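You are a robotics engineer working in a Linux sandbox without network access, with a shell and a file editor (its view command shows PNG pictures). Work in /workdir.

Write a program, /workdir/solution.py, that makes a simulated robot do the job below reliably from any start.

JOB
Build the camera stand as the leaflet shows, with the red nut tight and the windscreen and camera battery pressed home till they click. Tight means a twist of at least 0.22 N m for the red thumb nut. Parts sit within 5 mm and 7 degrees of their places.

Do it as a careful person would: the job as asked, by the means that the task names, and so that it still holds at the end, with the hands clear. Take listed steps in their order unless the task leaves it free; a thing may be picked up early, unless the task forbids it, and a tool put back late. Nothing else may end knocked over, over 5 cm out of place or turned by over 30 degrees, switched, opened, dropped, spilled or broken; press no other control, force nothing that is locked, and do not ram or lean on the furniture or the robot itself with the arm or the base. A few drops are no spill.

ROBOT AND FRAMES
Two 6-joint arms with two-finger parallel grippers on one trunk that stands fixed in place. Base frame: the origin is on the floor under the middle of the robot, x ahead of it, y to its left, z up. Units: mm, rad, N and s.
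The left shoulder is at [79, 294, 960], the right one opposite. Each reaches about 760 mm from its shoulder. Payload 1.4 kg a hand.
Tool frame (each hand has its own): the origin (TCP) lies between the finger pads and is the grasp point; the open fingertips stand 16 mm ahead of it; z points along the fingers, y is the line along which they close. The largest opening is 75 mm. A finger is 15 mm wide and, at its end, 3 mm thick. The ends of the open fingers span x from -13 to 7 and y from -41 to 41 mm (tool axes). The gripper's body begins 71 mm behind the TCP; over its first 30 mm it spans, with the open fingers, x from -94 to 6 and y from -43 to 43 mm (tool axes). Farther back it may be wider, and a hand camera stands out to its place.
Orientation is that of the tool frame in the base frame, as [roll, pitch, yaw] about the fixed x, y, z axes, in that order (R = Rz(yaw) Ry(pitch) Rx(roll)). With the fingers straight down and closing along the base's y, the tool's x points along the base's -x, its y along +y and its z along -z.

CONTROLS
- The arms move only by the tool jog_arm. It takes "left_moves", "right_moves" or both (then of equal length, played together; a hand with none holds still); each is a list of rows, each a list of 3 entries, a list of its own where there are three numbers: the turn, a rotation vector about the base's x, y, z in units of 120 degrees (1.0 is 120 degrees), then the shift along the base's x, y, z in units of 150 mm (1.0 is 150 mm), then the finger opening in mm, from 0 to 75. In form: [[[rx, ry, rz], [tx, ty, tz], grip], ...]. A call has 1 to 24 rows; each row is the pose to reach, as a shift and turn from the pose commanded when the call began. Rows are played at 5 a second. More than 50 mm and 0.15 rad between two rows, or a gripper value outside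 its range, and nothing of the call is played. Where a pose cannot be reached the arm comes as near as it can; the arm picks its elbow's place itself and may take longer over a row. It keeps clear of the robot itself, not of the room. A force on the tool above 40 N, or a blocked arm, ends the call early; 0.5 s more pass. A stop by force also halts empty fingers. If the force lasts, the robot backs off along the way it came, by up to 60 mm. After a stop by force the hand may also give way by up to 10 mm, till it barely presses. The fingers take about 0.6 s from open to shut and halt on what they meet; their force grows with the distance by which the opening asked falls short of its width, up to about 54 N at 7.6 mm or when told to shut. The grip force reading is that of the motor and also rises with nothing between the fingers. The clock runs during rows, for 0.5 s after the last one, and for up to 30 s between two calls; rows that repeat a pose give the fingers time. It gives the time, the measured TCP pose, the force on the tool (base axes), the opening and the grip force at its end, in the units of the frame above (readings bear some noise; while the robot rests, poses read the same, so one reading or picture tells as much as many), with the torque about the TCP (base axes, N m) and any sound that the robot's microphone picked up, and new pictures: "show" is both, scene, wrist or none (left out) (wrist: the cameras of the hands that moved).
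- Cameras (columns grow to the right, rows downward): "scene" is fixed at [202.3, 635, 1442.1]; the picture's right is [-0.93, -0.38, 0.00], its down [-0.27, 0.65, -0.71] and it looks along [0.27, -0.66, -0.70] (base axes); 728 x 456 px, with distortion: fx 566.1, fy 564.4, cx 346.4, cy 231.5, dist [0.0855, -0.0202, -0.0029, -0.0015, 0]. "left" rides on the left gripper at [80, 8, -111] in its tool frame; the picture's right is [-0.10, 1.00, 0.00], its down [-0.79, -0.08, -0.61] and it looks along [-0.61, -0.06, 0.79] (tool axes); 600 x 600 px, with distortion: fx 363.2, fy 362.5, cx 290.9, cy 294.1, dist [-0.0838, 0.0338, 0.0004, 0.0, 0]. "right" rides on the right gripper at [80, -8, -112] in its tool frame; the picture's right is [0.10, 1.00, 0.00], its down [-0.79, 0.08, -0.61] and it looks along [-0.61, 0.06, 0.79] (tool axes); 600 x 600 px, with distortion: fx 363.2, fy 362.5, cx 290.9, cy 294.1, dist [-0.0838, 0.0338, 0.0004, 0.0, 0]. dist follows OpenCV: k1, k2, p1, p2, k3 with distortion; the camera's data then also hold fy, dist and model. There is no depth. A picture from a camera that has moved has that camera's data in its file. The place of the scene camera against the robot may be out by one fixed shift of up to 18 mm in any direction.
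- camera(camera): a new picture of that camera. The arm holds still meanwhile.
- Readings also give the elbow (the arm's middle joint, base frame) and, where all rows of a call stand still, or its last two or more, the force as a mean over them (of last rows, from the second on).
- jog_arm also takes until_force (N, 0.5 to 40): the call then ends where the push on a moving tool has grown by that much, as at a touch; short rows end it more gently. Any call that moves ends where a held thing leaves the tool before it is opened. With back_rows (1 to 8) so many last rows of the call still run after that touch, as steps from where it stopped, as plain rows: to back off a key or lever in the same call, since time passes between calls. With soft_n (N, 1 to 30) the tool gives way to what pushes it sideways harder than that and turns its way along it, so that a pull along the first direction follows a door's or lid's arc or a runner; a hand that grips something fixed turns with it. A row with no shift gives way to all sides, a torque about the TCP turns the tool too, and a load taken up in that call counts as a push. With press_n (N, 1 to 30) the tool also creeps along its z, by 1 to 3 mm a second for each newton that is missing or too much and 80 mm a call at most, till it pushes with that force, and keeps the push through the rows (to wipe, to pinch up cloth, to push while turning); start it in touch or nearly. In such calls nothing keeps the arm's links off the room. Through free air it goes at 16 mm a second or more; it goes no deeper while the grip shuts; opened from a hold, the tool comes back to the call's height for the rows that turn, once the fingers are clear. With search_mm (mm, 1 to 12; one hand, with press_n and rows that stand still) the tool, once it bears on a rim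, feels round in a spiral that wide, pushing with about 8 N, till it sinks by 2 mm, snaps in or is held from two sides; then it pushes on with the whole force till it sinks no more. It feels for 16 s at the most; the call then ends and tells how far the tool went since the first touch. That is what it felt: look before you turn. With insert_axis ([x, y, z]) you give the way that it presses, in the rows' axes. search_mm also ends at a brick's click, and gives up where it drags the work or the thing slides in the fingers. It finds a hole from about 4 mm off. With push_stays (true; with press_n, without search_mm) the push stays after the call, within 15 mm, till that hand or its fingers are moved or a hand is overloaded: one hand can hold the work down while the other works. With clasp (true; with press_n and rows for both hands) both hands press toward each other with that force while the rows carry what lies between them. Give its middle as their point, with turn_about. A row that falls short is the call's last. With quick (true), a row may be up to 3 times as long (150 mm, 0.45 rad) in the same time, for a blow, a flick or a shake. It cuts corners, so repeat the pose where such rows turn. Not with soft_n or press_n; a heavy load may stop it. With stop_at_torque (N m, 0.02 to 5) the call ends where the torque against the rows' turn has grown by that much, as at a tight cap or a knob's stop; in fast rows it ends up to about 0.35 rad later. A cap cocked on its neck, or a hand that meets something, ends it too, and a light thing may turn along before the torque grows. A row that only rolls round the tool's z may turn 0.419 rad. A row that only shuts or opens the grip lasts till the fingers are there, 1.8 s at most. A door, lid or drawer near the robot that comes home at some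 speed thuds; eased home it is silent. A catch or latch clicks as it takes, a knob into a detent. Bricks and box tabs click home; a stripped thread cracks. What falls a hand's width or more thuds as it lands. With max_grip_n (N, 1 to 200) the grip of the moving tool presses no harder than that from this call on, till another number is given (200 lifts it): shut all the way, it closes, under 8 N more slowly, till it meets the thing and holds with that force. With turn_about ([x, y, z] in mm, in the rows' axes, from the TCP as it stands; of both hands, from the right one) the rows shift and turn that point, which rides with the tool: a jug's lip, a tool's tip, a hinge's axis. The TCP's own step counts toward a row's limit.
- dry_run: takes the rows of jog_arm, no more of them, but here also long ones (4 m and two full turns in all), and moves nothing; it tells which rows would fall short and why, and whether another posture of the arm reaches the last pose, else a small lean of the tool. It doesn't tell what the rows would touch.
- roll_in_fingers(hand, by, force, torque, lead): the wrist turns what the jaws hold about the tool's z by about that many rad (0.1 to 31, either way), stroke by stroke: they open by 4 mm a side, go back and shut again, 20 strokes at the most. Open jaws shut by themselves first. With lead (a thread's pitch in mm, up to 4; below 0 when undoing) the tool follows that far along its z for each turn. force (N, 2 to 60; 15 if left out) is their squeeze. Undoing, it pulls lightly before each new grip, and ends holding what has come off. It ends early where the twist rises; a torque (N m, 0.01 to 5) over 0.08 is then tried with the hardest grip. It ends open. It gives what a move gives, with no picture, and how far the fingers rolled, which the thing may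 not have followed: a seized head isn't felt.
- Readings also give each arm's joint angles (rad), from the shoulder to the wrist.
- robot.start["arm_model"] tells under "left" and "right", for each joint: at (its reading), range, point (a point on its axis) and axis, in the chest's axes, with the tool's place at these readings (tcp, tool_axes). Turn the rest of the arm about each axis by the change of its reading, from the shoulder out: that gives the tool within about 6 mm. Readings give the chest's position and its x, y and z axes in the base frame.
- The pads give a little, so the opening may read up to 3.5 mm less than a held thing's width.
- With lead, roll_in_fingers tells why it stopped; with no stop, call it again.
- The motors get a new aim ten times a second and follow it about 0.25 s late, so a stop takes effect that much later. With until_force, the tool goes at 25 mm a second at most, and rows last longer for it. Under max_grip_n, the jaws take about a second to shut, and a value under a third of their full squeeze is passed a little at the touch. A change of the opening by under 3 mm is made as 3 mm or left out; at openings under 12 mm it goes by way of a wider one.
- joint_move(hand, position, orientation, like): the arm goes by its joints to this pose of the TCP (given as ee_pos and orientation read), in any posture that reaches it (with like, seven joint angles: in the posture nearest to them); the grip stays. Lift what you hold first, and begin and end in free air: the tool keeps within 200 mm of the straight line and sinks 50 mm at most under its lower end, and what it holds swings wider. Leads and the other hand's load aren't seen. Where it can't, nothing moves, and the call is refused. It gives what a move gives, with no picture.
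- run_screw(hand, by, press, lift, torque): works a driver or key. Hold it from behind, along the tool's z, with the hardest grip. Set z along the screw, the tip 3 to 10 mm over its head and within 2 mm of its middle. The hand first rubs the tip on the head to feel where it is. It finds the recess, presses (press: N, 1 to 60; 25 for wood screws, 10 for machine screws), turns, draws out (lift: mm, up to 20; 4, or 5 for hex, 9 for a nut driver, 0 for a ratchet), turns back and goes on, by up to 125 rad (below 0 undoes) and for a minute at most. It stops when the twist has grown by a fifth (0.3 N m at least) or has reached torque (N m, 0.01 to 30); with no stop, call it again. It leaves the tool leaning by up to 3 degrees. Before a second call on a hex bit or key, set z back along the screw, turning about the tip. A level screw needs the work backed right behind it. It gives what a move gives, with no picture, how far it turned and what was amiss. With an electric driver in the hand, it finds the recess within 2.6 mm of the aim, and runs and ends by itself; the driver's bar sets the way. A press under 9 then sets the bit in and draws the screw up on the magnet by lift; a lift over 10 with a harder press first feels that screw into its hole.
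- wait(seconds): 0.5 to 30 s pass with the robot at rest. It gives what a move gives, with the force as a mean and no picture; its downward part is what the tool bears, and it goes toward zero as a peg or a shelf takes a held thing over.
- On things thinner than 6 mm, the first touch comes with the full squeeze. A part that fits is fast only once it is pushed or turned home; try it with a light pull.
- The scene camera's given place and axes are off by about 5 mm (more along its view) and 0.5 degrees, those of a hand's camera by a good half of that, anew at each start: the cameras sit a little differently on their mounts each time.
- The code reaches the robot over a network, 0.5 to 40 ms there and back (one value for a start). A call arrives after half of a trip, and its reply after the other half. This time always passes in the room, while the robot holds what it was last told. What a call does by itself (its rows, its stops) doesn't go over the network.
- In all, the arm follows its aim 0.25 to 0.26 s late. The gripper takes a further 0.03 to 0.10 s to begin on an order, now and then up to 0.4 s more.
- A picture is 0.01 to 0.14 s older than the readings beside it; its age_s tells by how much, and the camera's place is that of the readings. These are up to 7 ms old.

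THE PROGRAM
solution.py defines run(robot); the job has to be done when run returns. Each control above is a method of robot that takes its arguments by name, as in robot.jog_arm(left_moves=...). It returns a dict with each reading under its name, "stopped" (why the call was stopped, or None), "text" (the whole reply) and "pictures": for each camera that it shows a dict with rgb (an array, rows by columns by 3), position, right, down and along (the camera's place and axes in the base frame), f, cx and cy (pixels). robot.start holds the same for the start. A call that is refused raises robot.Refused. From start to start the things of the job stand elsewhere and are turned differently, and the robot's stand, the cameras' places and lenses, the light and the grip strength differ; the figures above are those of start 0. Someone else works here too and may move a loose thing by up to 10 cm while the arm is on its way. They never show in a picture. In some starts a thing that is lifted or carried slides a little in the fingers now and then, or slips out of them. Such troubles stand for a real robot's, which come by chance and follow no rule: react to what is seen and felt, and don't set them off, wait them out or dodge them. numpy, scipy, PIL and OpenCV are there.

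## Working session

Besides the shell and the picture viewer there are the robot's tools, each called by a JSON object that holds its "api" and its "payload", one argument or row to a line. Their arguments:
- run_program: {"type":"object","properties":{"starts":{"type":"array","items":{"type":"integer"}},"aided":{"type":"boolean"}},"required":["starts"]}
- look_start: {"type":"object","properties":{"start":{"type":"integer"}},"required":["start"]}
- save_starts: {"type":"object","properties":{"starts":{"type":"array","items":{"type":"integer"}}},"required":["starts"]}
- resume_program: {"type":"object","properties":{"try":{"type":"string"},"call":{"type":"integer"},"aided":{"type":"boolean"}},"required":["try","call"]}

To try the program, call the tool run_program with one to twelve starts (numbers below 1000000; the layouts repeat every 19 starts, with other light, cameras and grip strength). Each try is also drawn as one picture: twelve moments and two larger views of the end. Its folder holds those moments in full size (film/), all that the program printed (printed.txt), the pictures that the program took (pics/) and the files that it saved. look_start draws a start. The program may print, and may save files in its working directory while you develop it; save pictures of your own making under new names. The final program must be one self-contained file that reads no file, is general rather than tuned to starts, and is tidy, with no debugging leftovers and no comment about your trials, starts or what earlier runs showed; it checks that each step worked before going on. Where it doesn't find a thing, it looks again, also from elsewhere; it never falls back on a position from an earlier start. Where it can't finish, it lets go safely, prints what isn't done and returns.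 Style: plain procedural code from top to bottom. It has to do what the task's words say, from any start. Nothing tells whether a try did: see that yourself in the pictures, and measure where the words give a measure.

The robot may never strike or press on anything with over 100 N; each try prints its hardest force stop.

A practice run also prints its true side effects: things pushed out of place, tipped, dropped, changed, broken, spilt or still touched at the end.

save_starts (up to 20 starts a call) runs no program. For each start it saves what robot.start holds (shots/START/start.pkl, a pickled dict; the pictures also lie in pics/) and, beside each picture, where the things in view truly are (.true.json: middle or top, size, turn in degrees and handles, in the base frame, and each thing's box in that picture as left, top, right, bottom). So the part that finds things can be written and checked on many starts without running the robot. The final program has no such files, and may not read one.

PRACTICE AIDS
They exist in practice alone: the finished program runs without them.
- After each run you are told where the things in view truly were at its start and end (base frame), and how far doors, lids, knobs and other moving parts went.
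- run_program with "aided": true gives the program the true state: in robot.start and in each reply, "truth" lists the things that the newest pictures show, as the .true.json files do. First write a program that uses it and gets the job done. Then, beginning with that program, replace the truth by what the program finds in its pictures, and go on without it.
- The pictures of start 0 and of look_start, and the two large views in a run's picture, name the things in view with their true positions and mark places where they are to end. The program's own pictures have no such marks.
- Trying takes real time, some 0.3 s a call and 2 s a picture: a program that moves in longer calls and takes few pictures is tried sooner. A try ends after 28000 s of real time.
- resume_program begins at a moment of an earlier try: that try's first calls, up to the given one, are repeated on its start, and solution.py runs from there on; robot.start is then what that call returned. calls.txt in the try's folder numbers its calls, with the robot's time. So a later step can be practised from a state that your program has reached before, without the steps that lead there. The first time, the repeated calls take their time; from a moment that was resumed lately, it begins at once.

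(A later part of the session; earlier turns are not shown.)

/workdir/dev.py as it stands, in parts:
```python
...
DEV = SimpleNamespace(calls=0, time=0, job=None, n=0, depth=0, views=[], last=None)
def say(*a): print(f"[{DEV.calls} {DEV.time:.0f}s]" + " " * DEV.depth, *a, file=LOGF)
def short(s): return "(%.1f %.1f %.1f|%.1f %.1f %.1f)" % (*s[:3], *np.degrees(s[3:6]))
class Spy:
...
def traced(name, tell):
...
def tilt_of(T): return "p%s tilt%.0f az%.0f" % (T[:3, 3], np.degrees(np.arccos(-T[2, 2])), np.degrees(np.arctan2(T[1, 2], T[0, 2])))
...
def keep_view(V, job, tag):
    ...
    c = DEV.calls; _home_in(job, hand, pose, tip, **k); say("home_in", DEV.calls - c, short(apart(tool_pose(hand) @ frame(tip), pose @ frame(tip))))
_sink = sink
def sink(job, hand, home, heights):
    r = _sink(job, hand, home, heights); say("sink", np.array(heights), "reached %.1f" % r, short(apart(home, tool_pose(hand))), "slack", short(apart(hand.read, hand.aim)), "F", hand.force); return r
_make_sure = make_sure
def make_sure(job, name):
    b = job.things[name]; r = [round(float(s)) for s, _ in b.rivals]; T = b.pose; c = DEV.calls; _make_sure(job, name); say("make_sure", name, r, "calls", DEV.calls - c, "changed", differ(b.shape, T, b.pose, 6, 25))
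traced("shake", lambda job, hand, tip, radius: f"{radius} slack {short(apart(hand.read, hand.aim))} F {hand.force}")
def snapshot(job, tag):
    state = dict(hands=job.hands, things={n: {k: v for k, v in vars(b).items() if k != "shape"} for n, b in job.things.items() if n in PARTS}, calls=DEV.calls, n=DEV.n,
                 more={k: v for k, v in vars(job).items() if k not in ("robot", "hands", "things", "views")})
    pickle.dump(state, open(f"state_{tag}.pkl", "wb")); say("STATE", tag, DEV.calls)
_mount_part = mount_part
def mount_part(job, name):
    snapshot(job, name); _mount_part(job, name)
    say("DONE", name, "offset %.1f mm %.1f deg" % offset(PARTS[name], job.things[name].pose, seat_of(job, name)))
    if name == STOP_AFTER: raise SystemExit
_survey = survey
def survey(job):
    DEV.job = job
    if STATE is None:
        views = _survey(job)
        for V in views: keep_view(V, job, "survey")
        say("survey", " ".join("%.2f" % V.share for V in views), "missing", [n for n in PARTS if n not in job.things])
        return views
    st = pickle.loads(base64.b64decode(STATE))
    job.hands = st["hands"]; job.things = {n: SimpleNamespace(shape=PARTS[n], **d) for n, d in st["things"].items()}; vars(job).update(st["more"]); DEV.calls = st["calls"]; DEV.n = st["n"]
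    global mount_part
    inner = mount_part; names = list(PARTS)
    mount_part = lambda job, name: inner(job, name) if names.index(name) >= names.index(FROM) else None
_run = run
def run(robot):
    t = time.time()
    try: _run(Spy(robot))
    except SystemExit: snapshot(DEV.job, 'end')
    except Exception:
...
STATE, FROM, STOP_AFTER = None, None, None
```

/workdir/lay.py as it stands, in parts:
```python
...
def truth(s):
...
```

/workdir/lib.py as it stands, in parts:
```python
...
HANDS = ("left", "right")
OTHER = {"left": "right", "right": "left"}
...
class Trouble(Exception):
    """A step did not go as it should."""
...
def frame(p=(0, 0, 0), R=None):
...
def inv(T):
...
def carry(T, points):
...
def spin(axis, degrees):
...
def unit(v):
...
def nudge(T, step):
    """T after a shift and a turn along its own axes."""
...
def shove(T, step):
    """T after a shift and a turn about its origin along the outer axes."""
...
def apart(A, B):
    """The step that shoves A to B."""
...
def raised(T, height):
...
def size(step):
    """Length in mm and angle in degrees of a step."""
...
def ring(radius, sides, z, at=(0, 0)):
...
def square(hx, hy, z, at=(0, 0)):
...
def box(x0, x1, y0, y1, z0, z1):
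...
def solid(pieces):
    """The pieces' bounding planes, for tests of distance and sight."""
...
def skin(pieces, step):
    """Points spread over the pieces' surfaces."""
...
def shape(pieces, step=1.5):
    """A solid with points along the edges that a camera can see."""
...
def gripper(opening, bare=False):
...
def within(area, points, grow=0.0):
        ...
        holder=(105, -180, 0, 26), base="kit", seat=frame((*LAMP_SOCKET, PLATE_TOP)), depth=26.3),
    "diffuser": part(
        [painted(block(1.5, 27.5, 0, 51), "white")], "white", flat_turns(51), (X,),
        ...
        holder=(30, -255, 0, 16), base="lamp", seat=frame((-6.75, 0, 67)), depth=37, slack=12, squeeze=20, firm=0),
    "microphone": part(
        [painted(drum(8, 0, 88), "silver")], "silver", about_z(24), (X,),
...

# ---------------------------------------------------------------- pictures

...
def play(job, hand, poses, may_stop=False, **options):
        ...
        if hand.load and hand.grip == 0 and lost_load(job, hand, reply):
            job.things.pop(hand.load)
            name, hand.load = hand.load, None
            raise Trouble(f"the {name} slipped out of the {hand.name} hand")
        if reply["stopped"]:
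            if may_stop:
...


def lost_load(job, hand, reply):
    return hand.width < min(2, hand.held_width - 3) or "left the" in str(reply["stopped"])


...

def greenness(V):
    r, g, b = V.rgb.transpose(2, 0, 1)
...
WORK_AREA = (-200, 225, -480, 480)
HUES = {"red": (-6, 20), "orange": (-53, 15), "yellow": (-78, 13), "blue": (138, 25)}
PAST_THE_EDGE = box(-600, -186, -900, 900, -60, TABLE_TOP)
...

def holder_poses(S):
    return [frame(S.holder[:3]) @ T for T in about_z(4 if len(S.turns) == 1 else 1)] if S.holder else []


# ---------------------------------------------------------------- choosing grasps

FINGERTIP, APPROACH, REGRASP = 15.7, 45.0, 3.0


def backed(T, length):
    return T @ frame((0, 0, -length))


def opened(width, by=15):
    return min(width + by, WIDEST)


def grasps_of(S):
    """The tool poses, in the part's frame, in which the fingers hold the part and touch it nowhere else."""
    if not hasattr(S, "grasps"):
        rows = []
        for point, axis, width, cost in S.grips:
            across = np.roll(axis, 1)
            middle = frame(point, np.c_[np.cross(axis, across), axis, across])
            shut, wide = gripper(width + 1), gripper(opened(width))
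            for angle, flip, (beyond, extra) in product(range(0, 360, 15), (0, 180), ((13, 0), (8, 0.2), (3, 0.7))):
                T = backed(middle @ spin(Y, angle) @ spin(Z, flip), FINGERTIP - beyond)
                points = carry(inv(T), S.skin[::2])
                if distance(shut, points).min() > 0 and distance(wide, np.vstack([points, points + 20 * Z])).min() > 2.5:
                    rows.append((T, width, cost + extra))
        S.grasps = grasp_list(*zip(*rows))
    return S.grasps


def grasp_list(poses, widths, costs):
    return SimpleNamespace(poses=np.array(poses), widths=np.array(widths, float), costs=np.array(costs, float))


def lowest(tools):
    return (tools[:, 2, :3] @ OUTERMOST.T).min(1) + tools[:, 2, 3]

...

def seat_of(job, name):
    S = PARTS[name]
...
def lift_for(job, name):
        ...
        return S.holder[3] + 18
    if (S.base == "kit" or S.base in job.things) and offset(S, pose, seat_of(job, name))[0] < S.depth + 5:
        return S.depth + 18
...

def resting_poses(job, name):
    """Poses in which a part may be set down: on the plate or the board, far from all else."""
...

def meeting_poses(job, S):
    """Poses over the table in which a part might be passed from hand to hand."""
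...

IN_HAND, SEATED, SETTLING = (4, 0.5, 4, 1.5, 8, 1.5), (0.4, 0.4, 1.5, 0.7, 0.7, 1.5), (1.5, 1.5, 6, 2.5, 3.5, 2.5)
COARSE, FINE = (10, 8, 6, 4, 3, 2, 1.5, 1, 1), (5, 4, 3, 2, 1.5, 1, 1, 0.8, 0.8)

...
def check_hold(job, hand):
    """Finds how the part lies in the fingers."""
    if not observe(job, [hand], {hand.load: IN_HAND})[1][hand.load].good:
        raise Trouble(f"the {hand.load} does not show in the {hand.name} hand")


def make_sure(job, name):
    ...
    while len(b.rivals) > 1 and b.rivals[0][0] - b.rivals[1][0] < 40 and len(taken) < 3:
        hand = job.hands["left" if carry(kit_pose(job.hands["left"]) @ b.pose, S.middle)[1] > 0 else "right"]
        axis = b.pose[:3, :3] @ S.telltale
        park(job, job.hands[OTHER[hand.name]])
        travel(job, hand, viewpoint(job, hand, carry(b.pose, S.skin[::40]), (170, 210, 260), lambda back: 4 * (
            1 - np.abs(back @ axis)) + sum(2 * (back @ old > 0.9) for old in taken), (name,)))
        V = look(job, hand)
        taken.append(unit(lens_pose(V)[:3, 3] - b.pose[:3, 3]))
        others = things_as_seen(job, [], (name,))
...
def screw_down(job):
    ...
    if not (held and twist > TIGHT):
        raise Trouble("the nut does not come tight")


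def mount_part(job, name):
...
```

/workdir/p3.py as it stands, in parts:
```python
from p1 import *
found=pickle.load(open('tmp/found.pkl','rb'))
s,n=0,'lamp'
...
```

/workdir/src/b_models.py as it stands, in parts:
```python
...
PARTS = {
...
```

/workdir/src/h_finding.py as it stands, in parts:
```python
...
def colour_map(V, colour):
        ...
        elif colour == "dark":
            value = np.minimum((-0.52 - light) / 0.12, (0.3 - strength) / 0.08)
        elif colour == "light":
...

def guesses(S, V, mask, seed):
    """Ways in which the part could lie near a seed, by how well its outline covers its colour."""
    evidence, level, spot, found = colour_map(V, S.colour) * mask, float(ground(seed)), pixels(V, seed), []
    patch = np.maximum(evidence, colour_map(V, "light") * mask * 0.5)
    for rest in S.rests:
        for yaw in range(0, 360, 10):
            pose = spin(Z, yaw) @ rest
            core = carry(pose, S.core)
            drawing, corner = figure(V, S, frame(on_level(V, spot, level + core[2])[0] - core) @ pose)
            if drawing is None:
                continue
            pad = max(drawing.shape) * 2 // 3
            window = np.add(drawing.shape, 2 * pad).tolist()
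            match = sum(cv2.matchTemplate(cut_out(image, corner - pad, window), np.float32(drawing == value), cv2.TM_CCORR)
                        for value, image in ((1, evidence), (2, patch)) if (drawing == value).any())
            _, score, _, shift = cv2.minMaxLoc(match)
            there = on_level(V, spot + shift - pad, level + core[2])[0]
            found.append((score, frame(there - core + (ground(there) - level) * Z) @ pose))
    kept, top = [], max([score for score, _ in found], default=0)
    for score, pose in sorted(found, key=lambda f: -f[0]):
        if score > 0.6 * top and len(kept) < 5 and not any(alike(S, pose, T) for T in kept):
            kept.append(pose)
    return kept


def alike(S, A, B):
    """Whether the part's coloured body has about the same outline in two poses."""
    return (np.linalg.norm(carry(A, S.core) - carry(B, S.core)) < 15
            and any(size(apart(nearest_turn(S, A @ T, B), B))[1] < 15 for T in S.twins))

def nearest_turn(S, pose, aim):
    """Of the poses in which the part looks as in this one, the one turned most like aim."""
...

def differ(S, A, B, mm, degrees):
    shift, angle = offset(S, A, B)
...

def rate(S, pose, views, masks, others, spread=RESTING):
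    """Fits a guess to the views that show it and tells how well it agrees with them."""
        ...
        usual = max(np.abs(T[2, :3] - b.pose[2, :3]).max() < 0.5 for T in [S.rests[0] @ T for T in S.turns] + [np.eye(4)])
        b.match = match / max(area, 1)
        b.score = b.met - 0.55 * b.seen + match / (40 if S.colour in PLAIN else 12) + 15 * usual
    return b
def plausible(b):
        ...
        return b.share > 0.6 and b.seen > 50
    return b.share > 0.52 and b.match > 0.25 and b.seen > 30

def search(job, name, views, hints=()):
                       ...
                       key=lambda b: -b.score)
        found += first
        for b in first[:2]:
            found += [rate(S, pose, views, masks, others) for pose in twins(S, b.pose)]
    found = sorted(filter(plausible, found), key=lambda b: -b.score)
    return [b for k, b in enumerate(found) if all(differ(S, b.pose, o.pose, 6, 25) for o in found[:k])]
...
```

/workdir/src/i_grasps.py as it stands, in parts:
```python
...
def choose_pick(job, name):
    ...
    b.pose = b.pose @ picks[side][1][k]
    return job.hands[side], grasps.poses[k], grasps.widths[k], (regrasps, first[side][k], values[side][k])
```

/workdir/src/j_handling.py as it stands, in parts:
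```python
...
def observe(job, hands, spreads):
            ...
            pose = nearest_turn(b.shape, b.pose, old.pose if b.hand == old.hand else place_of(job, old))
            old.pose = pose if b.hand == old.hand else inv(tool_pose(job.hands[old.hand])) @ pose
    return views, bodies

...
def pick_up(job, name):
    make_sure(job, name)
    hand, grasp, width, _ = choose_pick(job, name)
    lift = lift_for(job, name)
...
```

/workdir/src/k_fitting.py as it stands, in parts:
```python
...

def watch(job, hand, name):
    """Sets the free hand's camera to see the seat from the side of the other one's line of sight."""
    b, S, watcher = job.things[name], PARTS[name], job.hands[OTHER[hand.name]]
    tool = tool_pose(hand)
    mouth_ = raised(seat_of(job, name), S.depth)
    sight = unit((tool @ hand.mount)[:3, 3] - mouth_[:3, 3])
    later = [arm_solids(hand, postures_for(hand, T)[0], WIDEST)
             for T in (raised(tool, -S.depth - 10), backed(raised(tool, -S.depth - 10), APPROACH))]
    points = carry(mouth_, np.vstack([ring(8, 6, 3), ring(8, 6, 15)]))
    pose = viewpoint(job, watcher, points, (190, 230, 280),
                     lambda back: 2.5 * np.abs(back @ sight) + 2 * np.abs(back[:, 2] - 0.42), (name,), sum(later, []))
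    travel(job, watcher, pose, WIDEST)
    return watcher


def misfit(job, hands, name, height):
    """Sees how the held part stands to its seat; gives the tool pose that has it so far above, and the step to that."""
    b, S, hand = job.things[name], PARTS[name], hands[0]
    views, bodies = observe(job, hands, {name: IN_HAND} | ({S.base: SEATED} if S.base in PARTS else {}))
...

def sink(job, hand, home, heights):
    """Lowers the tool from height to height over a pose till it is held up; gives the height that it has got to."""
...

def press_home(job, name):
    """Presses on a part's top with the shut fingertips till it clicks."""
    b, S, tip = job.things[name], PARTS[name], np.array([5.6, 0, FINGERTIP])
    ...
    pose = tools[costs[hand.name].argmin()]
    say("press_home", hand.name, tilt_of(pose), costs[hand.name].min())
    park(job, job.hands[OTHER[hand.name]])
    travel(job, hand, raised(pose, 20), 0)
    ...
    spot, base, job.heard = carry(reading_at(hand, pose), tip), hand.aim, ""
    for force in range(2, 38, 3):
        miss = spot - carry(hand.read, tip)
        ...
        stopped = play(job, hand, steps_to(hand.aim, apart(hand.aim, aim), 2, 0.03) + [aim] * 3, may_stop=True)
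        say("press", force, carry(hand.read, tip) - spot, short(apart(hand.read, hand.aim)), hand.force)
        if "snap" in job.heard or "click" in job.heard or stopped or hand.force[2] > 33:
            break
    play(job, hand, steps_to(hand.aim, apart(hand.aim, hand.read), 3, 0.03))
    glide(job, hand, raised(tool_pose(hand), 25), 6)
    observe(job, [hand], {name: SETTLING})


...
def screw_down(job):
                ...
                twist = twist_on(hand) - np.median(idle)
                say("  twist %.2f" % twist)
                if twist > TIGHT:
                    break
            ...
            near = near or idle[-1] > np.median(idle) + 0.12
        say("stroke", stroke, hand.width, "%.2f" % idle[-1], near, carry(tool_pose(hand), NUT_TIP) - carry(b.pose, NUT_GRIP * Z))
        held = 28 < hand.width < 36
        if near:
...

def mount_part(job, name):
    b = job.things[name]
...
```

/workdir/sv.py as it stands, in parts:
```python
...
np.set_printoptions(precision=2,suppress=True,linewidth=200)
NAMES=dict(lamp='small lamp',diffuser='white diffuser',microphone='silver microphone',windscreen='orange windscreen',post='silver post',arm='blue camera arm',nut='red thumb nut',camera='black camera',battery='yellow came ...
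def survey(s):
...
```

View /workdir/tmp/m.png

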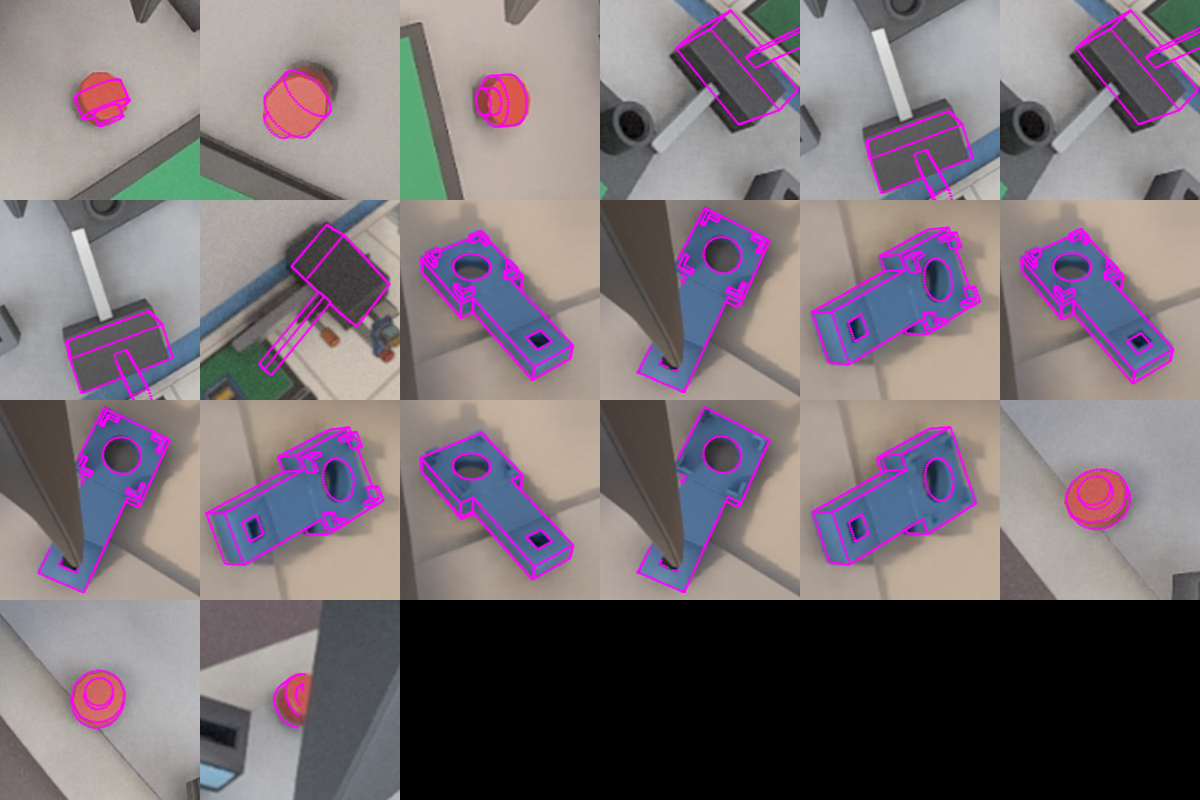

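```bash
cd /workdir; python - <<'E'
f='src/h_finding.py';s=open(f).read()
a=s.index('def guesses(');b=s.index('def nearest_turn(')
s=s[:a]+'''def guesses(S, V, mask, seed):
    """For each side that the part can lie on, the ways in which its outline best covers its colour near a seed."""
    evidence, level, spot, kept = colour_map(V, S.colour) * mask, float(ground(seed)), pixels(V, seed), []
    patch = np.maximum(evidence, colour_map(V, "light") * mask * 0.5)
    for rest in S.rests:
        found = []
        for yaw in range(0, 360, 10):
            pose = spin(Z, yaw) @ rest
            core = carry(pose, S.core)
            drawing, corner = figure(V, S, frame(on_level(V, spot, level + core[2])[0] - core) @ pose)
            if drawing is None:
                continue
            pad = max(drawing.shape) * 2 // 3
            window = np.add(drawing.shape, 2 * pad).tolist()
            match = sum(cv2.matchTemplate(cut_out(image, corner - pad, window), np.float32(drawing == value), cv2.TM_CCORR)
                        for value, image in ((1, evidence), (2, patch)) if (drawing == value).any())
            _, score, _, shift = cv2.minMaxLoc(match)
            there = on_level(V, spot + shift - pad, level + core[2])[0]
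            found.append((score, frame(there - core + (ground(there) - level) * Z) @ pose))
        best = []
        for score, pose in sorted(found, key=lambda f: -f[0]):
            if len(best) < 4 and all(differ(S, pose, T, 15, 35) for _, T in best):
                best.append((score, pose))
        kept += best
    return [pose for score, pose in kept if score > 0.4 * max(score for score, _ in kept)]


'''+s[b:]
s=s.replace("b.score = b.met - 0.55 * b.seen + match / (40 if S.colour in PLAIN else 12) + 15 * usual",
"b.score = b.met - 0.38 * b.seen + match / (40 if S.colour in PLAIN else 12) + (10 + 0.02 * b.seen) * usual")
s=s.replace("return b.share > 0.52 and b.match > 0.25 and b.seen > 30","return b.seen > 30 and (b.share > 0.55 and b.match > 0.25 or b.share > 0.72 and b.match > -0.3)")
s=s.replace('''        found += first
        for b in first[:2]:
            found += [rate(S, pose, views, masks, others) for pose in twins(S, b.pose)]
''','''        for b in first[:3]:
            b = max([b] + [rate(S, pose, views, masks, others) for pose in jostled(S, b.pose) if b.share < 0.75],
                    key=lambda b: b.score)
            found += [b] + [rate(S, pose, views, masks, others) for pose in twins(S, b.pose)]
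        found += first[3:]
''')
s=s.replace('''def differ(S''','''def jostled(S, pose):
    """Some poses near to this one."""
    core = frame(carry(pose, S.core))
    steps = np.random.default_rng(0).normal(size=(8, 6)) * [5, 5, 3, 0.1, 0.1, 0.2]
    return [nudge(core, step) @ inv(core) @ pose for step in steps]


def differ(S''')
s=s.replace("np.minimum((-0.52 - light) / 0.12","np.minimum((-0.45 - light) / 0.15")
open(f,'w').write(s)
E
python mk.py; python k4.py 2>&1 | cut -c1-260 | sed 's/pos [^|]*| mic [^|]*| dif [^|]*|//'
```

```text
 0  nut 2.1 0.90/0.9 m113| arm 1.3 0.82/0.7 m142| win 1.0 0.89/0.8 m29| bat 3.1 1.00/0.9 m47| lam 1.4 0.89/1.0 m795| cam 1.6 0.86/0.7 m11|  10.0s lamp x up 1.0
 1  nut 1.3 0.95/0.9 m83| arm 1.7 0.87/0.6 m202| win 1.2 0.95/0.7 m48| bat 2.2 0.80/0.9 m52| lam 1.4 0.84/0.9 m139| cam 1.4 0.81/0.9 m79|  10.3s lamp x up 1.0
 2  nut 3.8 0.95/0.9 m80| arm 1.3 0.88/0.7 m214| win 2.9 0.89/0.8 m2| bat 2.2 0.96/0.9 m120| lam 0.8 0.83/0.9 m296| cam 3.7 0.86/0.9 m140|  8.6s lamp x up 1.0
 3  nut 1.6 0.94/0.9 m122| arm 1.5 0.89/0.7 m313| win 1.6 0.88/0.9 m15| bat 1.4 0.99/0.9 m136| lam 1.0 0.91/0.9 m257| cam 0.9 0.86/0.9 m261|  14.2s lamp x up 1.0
 4  nut 4.3 0.97/0.9 m59 BAD| arm 0.8 0.89/0.7 m398| win 1.1 0.96/0.7 m25| bat 1.1 0.94/0.8 m197| lam 1.0 0.90/0.9 m147| cam 2.4 0.90/0.7 m172|  8.6s lamp x up 1.0
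 5  nut 1.9 0.95/0.9 m73| arm 1.5 0.84/0.7 m283| win 1.2 0.93/0.4 m38| bat 1.0 0.97/0.9 m55| lam 0.8 0.82/0.8 m789| cam 1.0 0.86/0.8 m221|  7.2s lamp x up -0.0
 6  nut 2.0 0.96/1.0 m105| arm 2.1 0.76/0.8 m83| win 1.3 0.95/0.8 m0| bat 2.5 1.00/1.0 m120| lam 1.2 0.87/0.9 m999| cam 1.5 0.86/0.6 m127|  9.1s lamp x up 1.0
 7  nut 2.2 0.96/0.9 m70| arm 0.7 0.88/0.7 m314| win 0.8 0.97/0.8 m30| bat 0.8 0.94/0.8 m999| lam 1.3 0.88/0.9 m106| cam 1.5 0.84/0.4 m5|  8.8s lamp x up 1.0
 8  nut 2.6 0.89/0.9 m99| arm 1.0 0.87/0.7 m171| win 2.1 0.99/0.8 m0| bat 2.3 0.97/0.8 m96| lam NONE | cam 1.7 0.88/0.9 m276|  21.5s 
 9  nut 1.4 0.96/0.9 m63| arm 0.3 0.84/0.6 m99| win 0.4 0.92/0.7 m5| bat 1.0 0.96/0.9 m113| lam 1.1 0.85/0.9 m130| cam 1.2 0.85/0.6 m241|  13.6s lamp x up 1.0
11  nut 2.2 0.92/0.9 m62| arm 2.4 0.89/0.7 m214| win 1.2 0.87/0.8 m33| bat 0.7 0.93/0.8 m111| lam 1.3 0.86/0.9 m264| cam 1.0 0.88/0.8 m12|  6.9s lamp x up 1.0
12  nut 1.3 0.93/0.9 m95| arm 1.5 0.88/0.7 m211| win 1.8 0.88/0.8 m65| bat 2.2 1.00/1.0 m185| lam 0.5 0.92/0.8 m80| cam 3.2 0.94/1.0 m97|  9.5s lamp x up -0.0
13  nut 3.2 0.82/1.0 m20| arm 0.8 0.84/0.7 m248| win 0.8 0.93/0.8 m80| bat 1.1 0.97/0.9 m163| lam 0.5 0.90/1.0 m423| cam 1.3 0.86/0.7 m186|  8.8s lamp x up 1.0
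15  nut 2.1 0.86/0.9 m125| arm 0.6 0.88/0.7 m249| win 1.5 0.92/0.8 m14| bat 1.4 1.00/0.8 m999| lam 1.8 0.83/0.9 m141| cam 1.4 0.83/0.8 m35|  7.0s lamp x up 1.0
```

```bash
cd /workdir; python - <<'E'
from sv import *
res=pickle.load(open('tmp/found.pkl','rb'))
for n in ('nut','battery','camera','windscreen'):
    print(n,' '.join('%d:%s'%(s,(carry(r[n],PARTS[n].middle)-centre(s,n)).round(1).tolist()) for s,r in res.items() if n in r and centre(s,n) is not None).replace(', ',','))
print(lay.truth(4)['red thumb nut'])
E
```

```text
nut 0:[-0.4,0.9,-1.9] 1:[-0.2,-0.1,-1.3] 2:[-0.1,1.3,-3.6] 3:[-0.2,0.3,-1.5] 4:[-0.2,1.5,-4.0] 5:[-0.4,0.3,-1.9] 6:[0.2,0.2,-2.0] 7:[-0.0,0.6,-2.1] 8:[-0.3,-0.6,-2.6] 9:[-0.1,0.4,-1.3] 11:[0.4,0.3,-2.1] 12:[-0.2,0.6,-1.2] 13:[-1.8,0.4,-2.6] 15:[-0.1,-0.2,-2.1]
battery 0:[2.2,-0.8,-2.0] 1:[-0.1,-1.3,-1.7] 2:[-0.3,-1.8,-1.2] 3:[0.9,-0.9,-0.6] 4:[-0.9,-0.3,-0.5] 5:[0.0,-0.6,-0.7] 6:[-0.3,-1.2,-2.2] 7:[0.0,-0.4,-0.7] 8:[-1.4,0.2,-1.8] 9:[0.7,-0.4,-0.6] 11:[-0.2,-0.7,-0.2] 12:[-0.5,0.2,-2.1] 13:[-0.3,-1.0,0.3] 15:[-0.8,-1.0,0.6]
camera 0:[-0.6,-0.1,-1.5] 1:[0.0,-0.5,-1.4] 2:[0.5,-1.0,-3.5] 3:[-0.0,-0.3,-0.8] 4:[-0.3,0.7,-2.3] 5:[-0.4,-0.5,-0.8] 6:[-0.3,0.1,-1.4] 7:[0.1,-0.3,-1.4] 8:[-0.6,-0.0,-1.6] 9:[-0.2,-0.2,-1.1] 11:[-0.4,-0.6,-0.7] 12:[-0.7,1.0,-3.0] 13:[-0.3,-0.2,-1.3] 15:[0.0,0.1,-1.4]
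windscreen 0:[0.2,0.2,-1.0] 1:[-0.0,-0.2,-1.2] 2:[0.0,0.4,-2.9] 3:[0.1,-0.0,-1.6] 4:[-0.4,0.3,-0.9] 5:[-0.2,-0.2,-1.2] 6:[0.0,0.3,-1.3] 7:[-0.3,-0.1,-0.7] 8:[-0.4,-0.2,-2.0] 9:[-0.3,0.2,-0.1] 11:[0.1,-0.2,-1.2] 12:[-0.2,-0.2,-1.8] 13:[0.2,0.0,-0.8] 15:[0.0,0.0,-1.5]
{'name': 'red thumb nut', 'centre': [298.0, 224.0, 756.0], 'size': [34.0, 32.0, 22.0], 'yaw': -122.0, 'tilt': 0, 'foot_top_z': [745.0, 767.0], 'box': [294, 196, 310, 212]}
```

```bash
cd /workdir; python - <<'E'
f='src/h_finding.py';s=open(f).read()
s=s.replace('''def rate(S, pose''','''def grounded(S, pose):
    """The pose, raised if need be till no corner lies under the ground."""
    corners = carry(pose, S.corners)
    return raised(pose, np.clip((ground(corners, -3) - corners[:, 2]).max(), 0, 4))


def rate(S, pose''')
s=s.replace('''        b.match = match / max(area, 1)
''','''        b.match, b.pose = match / max(area, 1), grounded(S, b.pose)
''')
open(f,'w').write(s)

f='src/k_fitting.py';s=open(f).read()
a=s.index('def watch(');b=s.index('def misfit(')
s=s[:a]+'''def watch(job, hand, name):
    """Sets the free hand's camera to see the seat from aside, if it can; gives the hands that see it."""
    S, watcher, tool = PARTS[name], job.hands[OTHER[hand.name]], tool_pose(hand)
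    entry = raised(seat_of(job, name), S.depth)
    sight = unit((tool @ hand.mount)[:3, 3] - entry[:3, 3])
    later = [arm_solids(hand, postures_for(hand, T)[0], WIDEST)
             for T in (raised(tool, -S.depth - 10), backed(raised(tool, -S.depth - 10), APPROACH))]
    try:
        travel(job, watcher, viewpoint(
            job, watcher, carry(entry, np.vstack([ring(8, 6, 3), ring(8, 6, 15)])), (190, 230, 280),
            lambda back: 2.5 * np.abs(back @ sight) + 2 * np.abs(back[:, 2] - 0.42), (name,), sum(later, [])), WIDEST)
    except Trouble:
        park(job, watcher)
        return [hand]
    return [hand, watcher]


'''+s[b:]
a=s.index('def sink(');b=s.index('def press_home(')
s=s[:a]+'''def clicked(job):
    return "snap" in job.heard or "click" in job.heard


def ease_off(job, hand):
    play(job, hand, steps_to(hand.aim, apart(hand.aim, hand.read), 4, 0.03))


def sink(job, hand, home):
    """Lowers the held part into its seat, shaking it on the rim and leaning on it inside; gives the height left."""
    S, tip = PARTS[hand.load], job.things[hand.load].pose[:3, 3]

    def height():
        return carry(tool_pose(hand), tip)[2] - carry(home, tip)[2]

    start, slack, top = tool_pose(hand), apart(hand.read, hand.aim), height()
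    now, force, shakes, job.heard = top, 0, [2, 3.5], ""
    snaps_in = S.clicks and not S.give
    for _ in range(30):
        goal = max(now - (4 if force else 11), S.slack - 2)
        aim = leaning(hand, shove(reading_at(hand, raised(start, goal - top)), slack), tip, force)
        play(job, hand, steps_to(hand.aim, apart(hand.aim, aim), 2, 0.02) + [aim] * 2)
        before, now = now, height()
        if clicked(job) or now < S.slack + 1.5 + force / 3 and not snaps_in:
            break
        if before - now > 2:
            continue
        if now < S.rim - 3 or not force:
            force += 2
        elif shakes:
            shake(job, hand, tip, shakes.pop(0))
            now = height()
        else:
            break
        if force > S.push:
            break
    if force:
        ease_off(job, hand)
    return now


def is_seated(job, name):
    return not differ(PARTS[name], job.things[name].pose, seat_of(job, name), *PARTS[name].play)


def inspect(job, hands, name):
    """Sees where a part that was let go has come to rest, if need be from elsewhere."""
    if not observe(job, hands, {name: SETTLING})[1][name].good:
        hunt(job, name)


def put_in(job, name):
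    """Brings the held part into its seat, lets it go and presses it home if it needs that."""
    b, S = job.things[name], PARTS[name]
    hand = job.hands[b.hand]
    park(job, job.hands[OTHER[hand.name]])
    travel(job, hand, raised(seat_of(job, name), S.depth + 20) @ inv(b.pose))
    hands = watch(job, hand, name)
    for aside in [0 * X, 0 * X, *ring(1.3, 4, 0)]:
        home = line_up(job, hands, name, aside)
        if sink(job, hand, home) < S.rim - 4:
            break
        glide(job, hand, raised(home, S.depth + 14), 4)
    else:
        raise Trouble(f"the {name} does not enter its seat")
    snapped = clicked(job)
    if -misfit(job, hands, name, 0)[1][2] > S.rim - 2:
        raise Trouble(f"the {name} slid in the fingers instead of entering its seat")
    let_go(job, hand)
    inspect(job, hands, name)
    shift = apart(seat_of(job, name), nearest_turn(S, job.things[name].pose, seat_of(job, name)))
    if (not snapped if S.clicks else shift[2] > S.play[0] - 1) and shift[2] < S.depth and size(shift)[1] < 8:
        snapped = press_home(job, name)
    if not is_seated(job, name) or S.clicks and not snapped:
        raise Trouble(f"the {name} does not sit in its place")


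'''+s[b:]
s=s.replace('''"""Presses on a part's top with the shut fingertips till it clicks."""''','''"""Presses on a part's top with the shut fingertips, harder and harder; tells whether it clicked."""''')
s=s.replace('''    say("press_home", hand.name, tilt_of(pose), costs[hand.name].min())
''','')
s=s.replace('for force in range(2, 38, 3):','for force in range(2, 36 if S.clicks else 10, 3):')
s=s.replace('''        say("press", force, carry(hand.read, tip) - spot, short(apart(hand.read, hand.aim)), hand.force)
        if "snap" in job.heard or "click" in job.heard or stopped or hand.force[2] > 33:
            break
    play(job, hand, steps_to(hand.aim, apart(hand.aim, hand.read), 3, 0.03))
    glide(job, hand, raised(tool_pose(hand), 25), 6)
    observe(job, [hand], {name: SETTLING})
''','''        if clicked(job) or stopped or hand.force[2] > 33:
            break
    snapped = clicked(job)
    ease_off(job, hand)
    glide(job, hand, raised(tool_pose(hand), 25), 6)
    inspect(job, [hand], name)
    return snapped
''')
s=s.replace('''                say("  twist %.2f" % twist)
''','')
s=s.replace('''        say("stroke", stroke, hand.width, "%.2f" % idle[-1], near, carry(tool_pose(hand), NUT_TIP) - carry(b.pose, NUT_GRIP * Z))
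''','')
a=s.index('def mount_part(')
s=s[:a]+'''def bring_home(job, name):
    """Picks a part up, changes the grasp till it suits the seat, and puts the part in."""
    b = job.things[name]
    for _ in range(6):
        if b.hand is None:
            pick_up(job, name)
        (cost,), (turned,) = seating_costs(job, name, present_grasp(job, name))[b.hand]
        if cost < np.inf:
            b.pose = b.pose @ inv(turned)
            return put_in(job, name)
        regrasp(job, name)
    raise Trouble(f"the {name} does not come to lie well in a hand")
'''
open(f,'w').write(s)

f='src/i_grasps.py';s=open(f).read()
s=s.replace(", (regrasps, first[side][k], values[side][k])","")
open(f,'w').write(s)
f='src/j_handling.py';s=open(f).read()
s=s.replace("hand, grasp, width, _ = choose_pick","hand, grasp, width = choose_pick")
s=s.replace('''            old.pose = pose if b.hand == old.hand else inv(tool_pose(job.hands[old.hand])) @ pose
''','''            pose = grounded(b.shape, pose) if b.spread == RESTING else pose
            old.pose = pose if b.hand == old.hand else inv(tool_pose(job.hands[old.hand])) @ pose
''')
open(f,'w').write(s)
E
cat p1.py
```

```text
from sv import *
import sys
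def fake(s,things):
    hands={}
    for n in HANDS:
        hands[n]=SimpleNamespace(name=n,errors=USUAL_ERRORS,doubt=np.diag(ERROR_SIZES**2),kit=frame((*lay.KITS[s],745)),mount=frame((80,8*SIDE[n],-111))@spin(Y,-37.7)@spin(Z,90),white=None,grip=75,load=None,width=75)
        h=hands[n];h.read=frame((290,420*SIDE[n],1010))@spin(Y,180);h.q=h.q_seen=backward(n,h.read)[0];h.aim=h.read
    return SimpleNamespace(hands=hands,things={n:body(PARTS[n],T) for n,T in things.items()},heard='')
def tilt(T): return 'tilt%.0f az%.0f'%(np.degrees(np.arccos(-T[2,2])),np.degrees(np.arctan2(T[1,2],T[0,2])))
if __name__=='__main__':
  found=pickle.load(open('tmp/found.pkl','rb'))
  for n,S in PARTS.items():
    t=time.time();print(n,len(grasps_of(S).poses),'%.1fs'%(time.time()-t),end='; ')
  print()
  for s in ([int(a) for a in sys.argv[1:]] or STARTS):
    job=fake(s,found[s]);line=f'{s:2d} '
    for n,S in PARTS.items():
        if n in job.things:
            t=time.time()
            try:
                h,G,w,info=choose_pick(job,n)
                line+=f'{n[:3]} {h.name[0]} r{info[0]} {info[1]:.1f}+{info[2]:.1f} w{w:.0f} {tilt(job.things[n].pose@G)} {time.time()-t:.0f}s| '
            except Trouble as e: line+=f'{n[:3]} FAIL {time.time()-t:.0f}s| '
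        job.things[n]=body(S,seat_of(job,n))
    print(line,flush=True)
```

```bash
cd /workdir; python - <<'E'
f='src/k_fitting.py';s=open(f).read()
a=s.index('def is_seated(');b=s.index('def inspect(')
s=s[:a]+'''def is_seated(job, name):
    return not differ(PARTS[name], job.things[name].pose, seat_of(job, name), *PARTS[name].play)


def height_in_seat(job, name):
    """How far a part that stands in its seat is from home; inf if it is held, stands askew or lies elsewhere."""
    b, seat = job.things[name], seat_of(job, name)
    step = apart(seat, nearest_turn(b.shape, b.pose, seat))
    inside = np.linalg.norm(step[:2]) < 5 and -8 < step[2] < b.shape.rim - 2 and size(step)[1] < 9
    return step[2] if inside and b.hand is None else np.inf


'''+s[b:]
s=s.replace('''    """Brings the held part into its seat, lets it go and presses it home if it needs that."""''','''    """Brings the held part into its seat and lets it go."""''')
a=s.index('    snapped = clicked(job)\n    if -misfit');b=s.index('def press_home(')
s=s[:a]+'''    if clicked(job):
        job.fast.add(name)
    if -misfit(job, hands, name, 0)[1][2] > S.rim - 2:
        raise Trouble(f"the {name} slid in the fingers instead of entering its seat")
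    let_go(job, hand)
    inspect(job, hands, name)


'''+s[b:]
s=s.replace('''harder and harder; tells whether it clicked."""''','''harder and harder, till it clicks."""''')
s=s.replace('''    snapped = clicked(job)
    ease_off(job, hand)
    glide(job, hand, raised(tool_pose(hand), 25), 6)
    inspect(job, [hand], name)
    return snapped
''','''    if clicked(job) or hand.force[2] > 28:
        job.fast.add(name)
    ease_off(job, hand)
    glide(job, hand, raised(tool_pose(hand), 25), 6)
    inspect(job, [hand], name)
''')
s=s.replace('''        raise Trouble("the nut does not come tight")
''','''        raise Trouble("the nut does not come tight")
    job.fast.add("nut")
''')
open(f,'w').write(s)

f='src/f_motion.py';s=open(f).read()
s=s.replace('''            job.things.pop(hand.load)
            name, hand.load = hand.load, None
''','''            name, hand.load = hand.load, None
            forget(job, name)
''')
s=s.replace('''def lost_load(''','''def forget(job, name):
    """Strikes a part from those whose places are known, and notes where to look for it first."""
    job.lost[name] = place_of(job, job.things.pop(name))


def lost_load(''')
open(f,'w').write(s)

f='src/j_handling.py';s=open(f).read()
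s=s.replace('''    if not observe(job, [hand], {hand.load: IN_HAND})[1][hand.load].good:
        raise Trouble(f"the {hand.load} does not show in the {hand.name} hand")
''','''    if not any(observe(job, [hand], {hand.load: spread})[1][hand.load].good for spread in (IN_HAND, SLID)):
        raise Trouble(f"the {hand.load} does not show in the {hand.name} hand")
''')
s=s.replace('''IN_HAND, SEATED, SETTLING = (4, 0.5, 4, 1.5, 8, 1.5), (0.4, 0.4, 1.5, 0.7, 0.7, 1.5), (1.5, 1.5, 6, 2.5, 3.5, 2.5)
''','''IN_HAND, SLID = (4, 0.5, 4, 1.5, 8, 1.5), (8, 1, 8, 3, 18, 3)
SEATED, SETTLING = (0.4, 0.4, 1.5, 0.7, 0.7, 1.5), (1.5, 1.5, 6, 2.5, 3.5, 2.5)
''')
s=s.replace('''        hand = job.hands["left" if carry(kit_pose(job.hands["left"]) @ b.pose, S.middle)[1] > 0 else "right"]
        axis = b.pose[:3, :3] @ S.telltale
        park(job, job.hands[OTHER[hand.name]])
        travel(job, hand, viewpoint(job, hand, carry(b.pose, S.skin[::40]), (170, 210, 260), lambda back: 4 * (
            1 - np.abs(back @ axis)) + sum(2 * (back @ old > 0.9) for old in taken), (name,)))
        V = look(job, hand)
''','''        axis = b.pose[:3, :3] @ S.telltale
        V = look_at(job, carry(b.pose, S.skin[::40]), (170, 210, 260), lambda back: 4 * (
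            1 - np.abs(back @ axis)) + sum(2 * (back @ old > 0.9) for old in taken), (name,))
''')
open(f,'w').write(s)

f='src/g_looking.py';s=open(f).read()
s=s.replace('''def greenness(''','''def look_at(job, points, distances, cost, skip=()):
    """Looks at points with the hand on their side of the table."""
    hand = job.hands["left" if carry(kit_pose(job.hands["left"]), points.mean(0))[1] > 0 else "right"]
    park(job, job.hands[OTHER[hand.name]])
    travel(job, hand, viewpoint(job, hand, points, distances, cost, skip), WIDEST)
    return look(job, hand)


def greenness(''')
open(f,'w').write(s)

f='src/h_finding.py';s=open(f).read()
a=s.index('def holder_poses(')
s=s[:a]+'''def holder_poses(S):
    return [frame(S.holder[:3]) @ T for T in about_z(4 if len(S.turns) == 1 else 1)] if S.holder else []


def adopt(job, name, found):
    job.things[name] = body(PARTS[name], found[0].pose)
    job.things[name].rivals = [(b.score, b.pose) for b in found]


def hunt(job, name, views=()):
    """Looks for a part where it was last seen and then all over the table, and makes sure from a second side."""
    if name in job.things:
        forget(job, name)
    S, views, hints, spots = PARTS[name], list(views), holder_poses(PARTS[name]), [np.r_[spot, 50] for spot in LOOKOUTS]
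    if name in job.lost:
        last = carry(job.lost[name], S.middle)
        spots = [np.r_[last[:2], min(last[2], 50)], *sorted(spots, key=lambda spot: np.linalg.norm(spot - last))]
        if is_due(job, name) and np.linalg.norm((last - carry(seat_of(job, name), S.middle))[:2]) < 40:
            hints += [raised(seat_of(job, name), height) @ spin(axis, lean) for height in np.arange(0, S.rim + 4, 5)
                      for axis, lean in ((X, 0), (X, 8), (X, -8), (Y, 8), (Y, -8))]
            spots.insert(0, carry(seat_of(job, name), S.middle))
    for spot in spots:
        job.things["unknown"] = body(LOW_THINGS, np.eye(4))
        try:
            views.append(look_at(job, square(20, 20, spot[2], spot), (300, 350, 400, 250),
                                 from_above if spot[2] <= 50 else aslant))
            found = search(job, name, views, hints)
            if found:
                adopt(job, name, found)
                sight = unit(lens_pose(views[-1])[:3, 3] - carry(found[0].pose, S.middle))
                views.append(look_at(job, carry(found[0].pose, S.skin[::40]), (250, 300, 350),
                                     lambda back: aslant(back) + 3 * np.abs(back @ sight - 0.75), (name,)))
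                found = search(job, name, views, [b.pose for b in found[:3]] + hints)
                if found:
                    return adopt(job, name, found)
        except Trouble as trouble:
            print(f"while looking for the {name}: {trouble}")
        finally:
            del job.things["unknown"]
        job.things.pop(name, None)
    raise Trouble(f"the {name} is not to be found")
'''
s=s.replace('''HUES = {''','''LOOKOUTS = ((130, -100), (130, 130), (-110, 0), (-110, 200), (-120, -200), (40, 300), (40, -300), (-100, 380),
            (-100, -380), (170, -330))
LOW_THINGS = solid([box(-330, 330, -450, 450, 0, 70)])
HUES = {''')
open(f,'w').write(s)
f='src/g_looking.py';s=open(f).read()
s=s.replace('''def look_at(''','''def aslant(back):
    return 3 * np.abs(back[:, 2] - 0.65)


def look_at(''')
open(f,'w').write(s)
f='src/i_grasps.py';s=open(f).read()
s=s.replace('''def seat_of(job, name):''','''def is_due(job, name):
    """Whether all the parts that come before this one are in."""
    return job.done >= set(list(PARTS)[:list(PARTS).index(name)])


def seat_of(job, name):''')
s=s.replace('''if (S.base == "kit" or S.base in job.things) and offset''','''if is_due(job, name) and offset''')
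open(f,'w').write(s)
E
cat > src/z_run.py <<'E'


# ---------------------------------------------------------------- the job

ATTEMPTS = 7


def survey(job):
    """Finds the cameras' places on the hands, the kit and all the parts."""
    for hand in job.hands.values():
        hand.kit = frame((450, 50, 745))
        hand.mount = fit_mount(hand, view(job.robot.start["pictures"][hand.name], hand.name))[1]
    job.things["unknown"] = body(solid([*LOW_THINGS.pieces, box(30, 190, 50, 300, 0, 192)]), np.eye(4))
    views = []
    park(job, job.hands["right"])
    for name, spots in (("left", ((-110, 150), (50, 280))), ("right", ((-120, -130), (0, -320), (130, -100)))):
        views.append(find_kit(job, name))
        hand = job.hands[name]
        if name == "left":
            job.hands["right"].kit = hand.kit
        for spot in spots:
            travel(job, hand, viewpoint(job, hand, square(30, 30, 75, spot), (270, 320, 370), from_above))
            views.append(look(job, hand))
        park(job, hand)
    del job.things["unknown"]
    for name in ("post", "microphone", "diffuser", "nut", "arm", "windscreen", "battery", "lamp", "camera"):
        found = search(job, name, views, holder_poses(PARTS[name]))
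        if found:
            adopt(job, name, found)
        else:
            attempt(job, hunt, name, views)
    return views


def attempt(job, step, *arguments):
    """Does a step and tells whether it went through."""
    try:
        step(job, *arguments)
        return True
    except (Trouble, job.robot.Refused) as trouble:
        print(f"{step.__name__}: {trouble}")
        return False


def get_clear(job, hand):
    """Takes a hand out of what it was doing: a loaded one rises, an empty one opens and draws back."""
    ease_off(job, hand)
    if hand.load:
        glide(job, hand, raised(tool_pose(hand), PARTS[hand.load].depth + 15), 5)
    elif clearance(hand, posture(hand)[None], obstacles(job, hand), hand.width)[0] < 12 or hand.grip == 0:
        hand.held_width = hand.width
        back_off(job, hand)


def put_aside(job, hand):
    """Lays the held part down on a free spot just as it hangs in the fingers."""
    name, b = hand.load, job.things[hand.load]
    tool, solids = tool_pose(hand), obstacles(job, hand)
    points = np.vstack([carry(b.pose, b.shape.corners), gripper(hand.width).corners]) @ tool[:3, :3].T
    drop = (b.pose @ np.r_[b.shape.middle, 1])[:3] @ tool[:3, :3].T * [1, 1, 0] + (points[:, 2].min() - 5) * Z
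    tools = np.array([frame(spot - drop, tool[:3, :3]) for spot in free_spots(job, name, 12)])
    q = postures_for(hand, tools)
    good = (leeway(q) > 0.05) & (clearance(hand, q, solids, opened(hand.width)) > 2)
    if not good.any():
        raise Trouble(f"no place to lay the {name} down")
    travel(job, hand, raised(tools[good][0], 40))
    glide(job, hand, tools[good][0], 4)
    let_go(job, hand)


def recover(job, name):
    """Frees the hands after trouble and finds out anew where the part is."""
    for hand in sorted(job.hands.values(), key=lambda hand: hand.load is not None):
        attempt(job, get_clear, hand)
    for hand in job.hands.values():
        if hand.load and not attempt(job, check_hold, hand):
            put_aside(job, hand)
    if not any(hand.load for hand in job.hands.values()):
        hunt(job, name)


def mount(job, name, tries):
    """Does what is left to do for one part and checks the outcome."""
    S = PARTS[name]
    if tries or name not in job.things:
        recover(job, name)
    if height_in_seat(job, name) == np.inf or tries % 3 == 2 and name != "nut" and not is_seated(job, name):
        job.fast.discard(name)
        bring_home(job, name)
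    height = height_in_seat(job, name)
    if height < np.inf and name == "nut":
        screw_down(job)
    elif height < np.inf and (name not in job.fast if S.clicks else height > S.play[0] - 1):
        press_home(job, name)
    if not is_seated(job, name) or S.clicks and name not in job.fast:
        raise Trouble(f"the {name} does not sit in its place")
    job.done.add(name)


def build(job):
    for name in PARTS:
        if name not in job.done and not any(attempt(job, mount, name, tries) for tries in range(ATTEMPTS)):
            raise Trouble(f"giving up on the {name}")


def run(robot):
    job = SimpleNamespace(robot=robot, hands={name: new_hand(name, robot.start) for name in HANDS},
                          things={}, lost={}, fast=set(), done=set(), heard="")
    if attempt(job, survey):
        attempt(job, build)
    for hand in job.hands.values():
        if len(job.done) < len(PARTS):
            attempt(job, get_clear, hand)
        if hand.load:
            attempt(job, put_aside, hand)
    for hand in job.hands.values():
        attempt(job, park, hand)
    left = [name for name in PARTS if name not in job.done]
    print("Not done: " + ", ".join(left) if left else "The camera stand is built.")
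E
python - <<'E'
f='/workdir/src/i_grasps.py';s=open(f).read()
a=s.index('def resting_poses(');b=s.index('def meeting_poses(')
s=s[:a]+'''def free_spots(job, name, count):
    """Level spots on the plate or the board that are far from all else, the best first."""
    S, left = PARTS[name], job.hands["left"]
    spots = level_grid(BOARD, 10, 0).reshape(-1, 3)
    spots[:, 2] = ground(spots)
    reach = S.radius + 6
    flat = within(PLATE, spots, -reach) | (within(BOARD, spots, -reach) & ~within(PLATE, spots, reach))
    spots = spots[flat]
    free = room(spots[:, None] + np.outer([15, 60, 120, 170], Z), obstacles(job, left, (name,), False), 110, False)
    score = np.where(free > reach + 12, free - 0.25 * np.linalg.norm(carry(kit_pose(left), spots)[:, :2] - (370, 0), axis=1),
                     -np.inf)
    found = []
    while len(found) < count and score.max() > -np.inf:
        found.append(spots[score.argmax()])
        score[np.linalg.norm(spots - found[-1], axis=1) < 440 / count] = -np.inf
    return found


def resting_poses(job, name):
    S = PARTS[name]
    return [frame(spot) @ T @ rest for spot in free_spots(job, name, 4) for rest in S.rests[:S.firm] for T in about_z(12)]


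'''+s[b:]
open(f,'w').write(s)
f='/workdir/dev.py';s=open(f).read()
a=s.index('_sink = sink');b=s.index('_make_sure =')
s=s[:a]+'''_sink = sink
def sink(job, hand, home):
    c = DEV.calls; r = _sink(job, hand, home); say("sink", DEV.calls - c, "reached %.1f" % r, short(apart(home, tool_pose(hand))), "F", hand.force); return r
_leaning = leaning
def leaning(hand, pose, tip, force):
    if force: say("  lean", force, "tip", carry(tool_pose(hand), tip), "F", hand.force)
    return _leaning(hand, pose, tip, force)
_twist_on = twist_on
def twist_on(hand):
    t = _twist_on(hand); say("  twist %.2f w %.1f" % (t, hand.width)); return t
traced("press_home", lambda job, name: name)
traced("hunt", lambda job, name, views=(): name)
traced("put_aside", lambda job, hand: hand.load)
_adopt = adopt
def adopt(job, name, found):
    _adopt(job, name, found); b = found[0]; say("  adopt", name, carry(b.pose, b.shape.middle), "up", b.pose[2, :3], "%.2f %.2f %d" % (b.share, b.match, b.seen), [round(float(b.score)) for b in found[:3]])
_look_at = look_at
def look_at(job, points, *a):
    V = _look_at(job, points, *a); keep_view(V, job, "look_at"); say("  look_at v%03d" % DEV.n, V.hand, points.mean(0), "kit %.2f" % V.share); return V
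def attempt(job, step, *arguments):
    try:
        step(job, *arguments); return True
    except (Trouble, job.robot.Refused) as trouble:
        say("TROUBLE", *[f"{f.name}:{f.lineno}" for f in traceback.extract_tb(sys.exc_info()[2]) if f.name != "g"][1:], repr(trouble)); print(f"[{DEV.calls}] {trouble}"[:110]); return False
'''+s[b:]
a=s.index('_mount_part = mount_part');b=s.index('_survey = survey')
s=s[:a]+'''_mount = mount
def mount(job, name, tries):
    snapshot(job, name + (str(tries) if tries else "")); _mount(job, name, tries + RESUMED.pop(name, 0))
    say("DONE", name, "offset %.1f mm %.1f deg" % offset(PARTS[name], job.things[name].pose, seat_of(job, name)))
    if name == STOP_AFTER: raise SystemExit
RESUMED = {}
'''+s[b:]
a=s.index('    global mount_part');b=s.index('_run = run')
s=s[:a]+'''    if FROM[-1].isdigit(): RESUMED[FROM[:-1]] = int(FROM[-1])
'''+s[b:]
s=s.replace('''    try: _run(Spy(robot))
''','''    try: _run(Spy(robot)); snapshot(DEV.job, 'end')
''')
open(f,'w').write(s)
f='/workdir/p1.py';s=open(f).read()
s=s.replace("heard='')","heard='',done=set(),lost={},fast=set())").replace("h,G,w,info=choose_pick(job,n)","h,G,w=choose_pick(job,n)").replace(" r{info[0]} {info[1]:.1f}+{info[2]:.1f}","").replace("        job.things[n]=body(S,seat_of(job,n))","        job.things[n]=body(S,seat_of(job,n));job.done.add(n)")
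open(f,'w').write(s)
E
cd /workdir; python mk.py; python -m pyflakes lib.py 2>&1 | head; python p1.py 2 0 | cut -c1-400
cat > lg <<'E'
#!/bin/bash
# lg RUN [pattern] : short log
for d in /workdir/runs/$1*/; do echo "== $(basename $d)"; grep -E "${2:-TROUBLE|DONE|END|hunt|hand_over|set_down|put_aside|shake|press_home|Error|heard}" $d/log.txt | cut -c1-${W:-170}; done
E
chmod +x lg
```

```text
python3.13: No module named pyflakes
lamp 997 1.4s; diffuser 1296 0.4s; microphone 548 0.1s; windscreen 576 0.1s; post 509 0.3s; arm 507 0.5s; nut 144 0.0s; camera 652 0.3s; battery 1152 0.2s; 
 2 lam l w40 tilt47 az-27 0s| dif l w55 tilt60 az0 1s| mic r w16 tilt61 az14 1s| win l w30 tilt16 az-89 2s| pos l w20 tilt60 az-0 0s| arm FAIL 0s| nut l w33 tilt46 az-69 0s| cam l w40 tilt47 az-11 0s| bat FAIL 2s| 
 0 lam r w40 tilt46 az3 0s| dif r w55 tilt59 az-1 1s| mic r w16 tilt60 az15 1s| win l w30 tilt32 az14 3s| pos l w20 tilt60 az-0 0s| arm l w32 tilt45 az80 0s| nut l w33 tilt40 az-86 1s| cam l w40 tilt15 az4 2s| bat FAIL 3s| 
```

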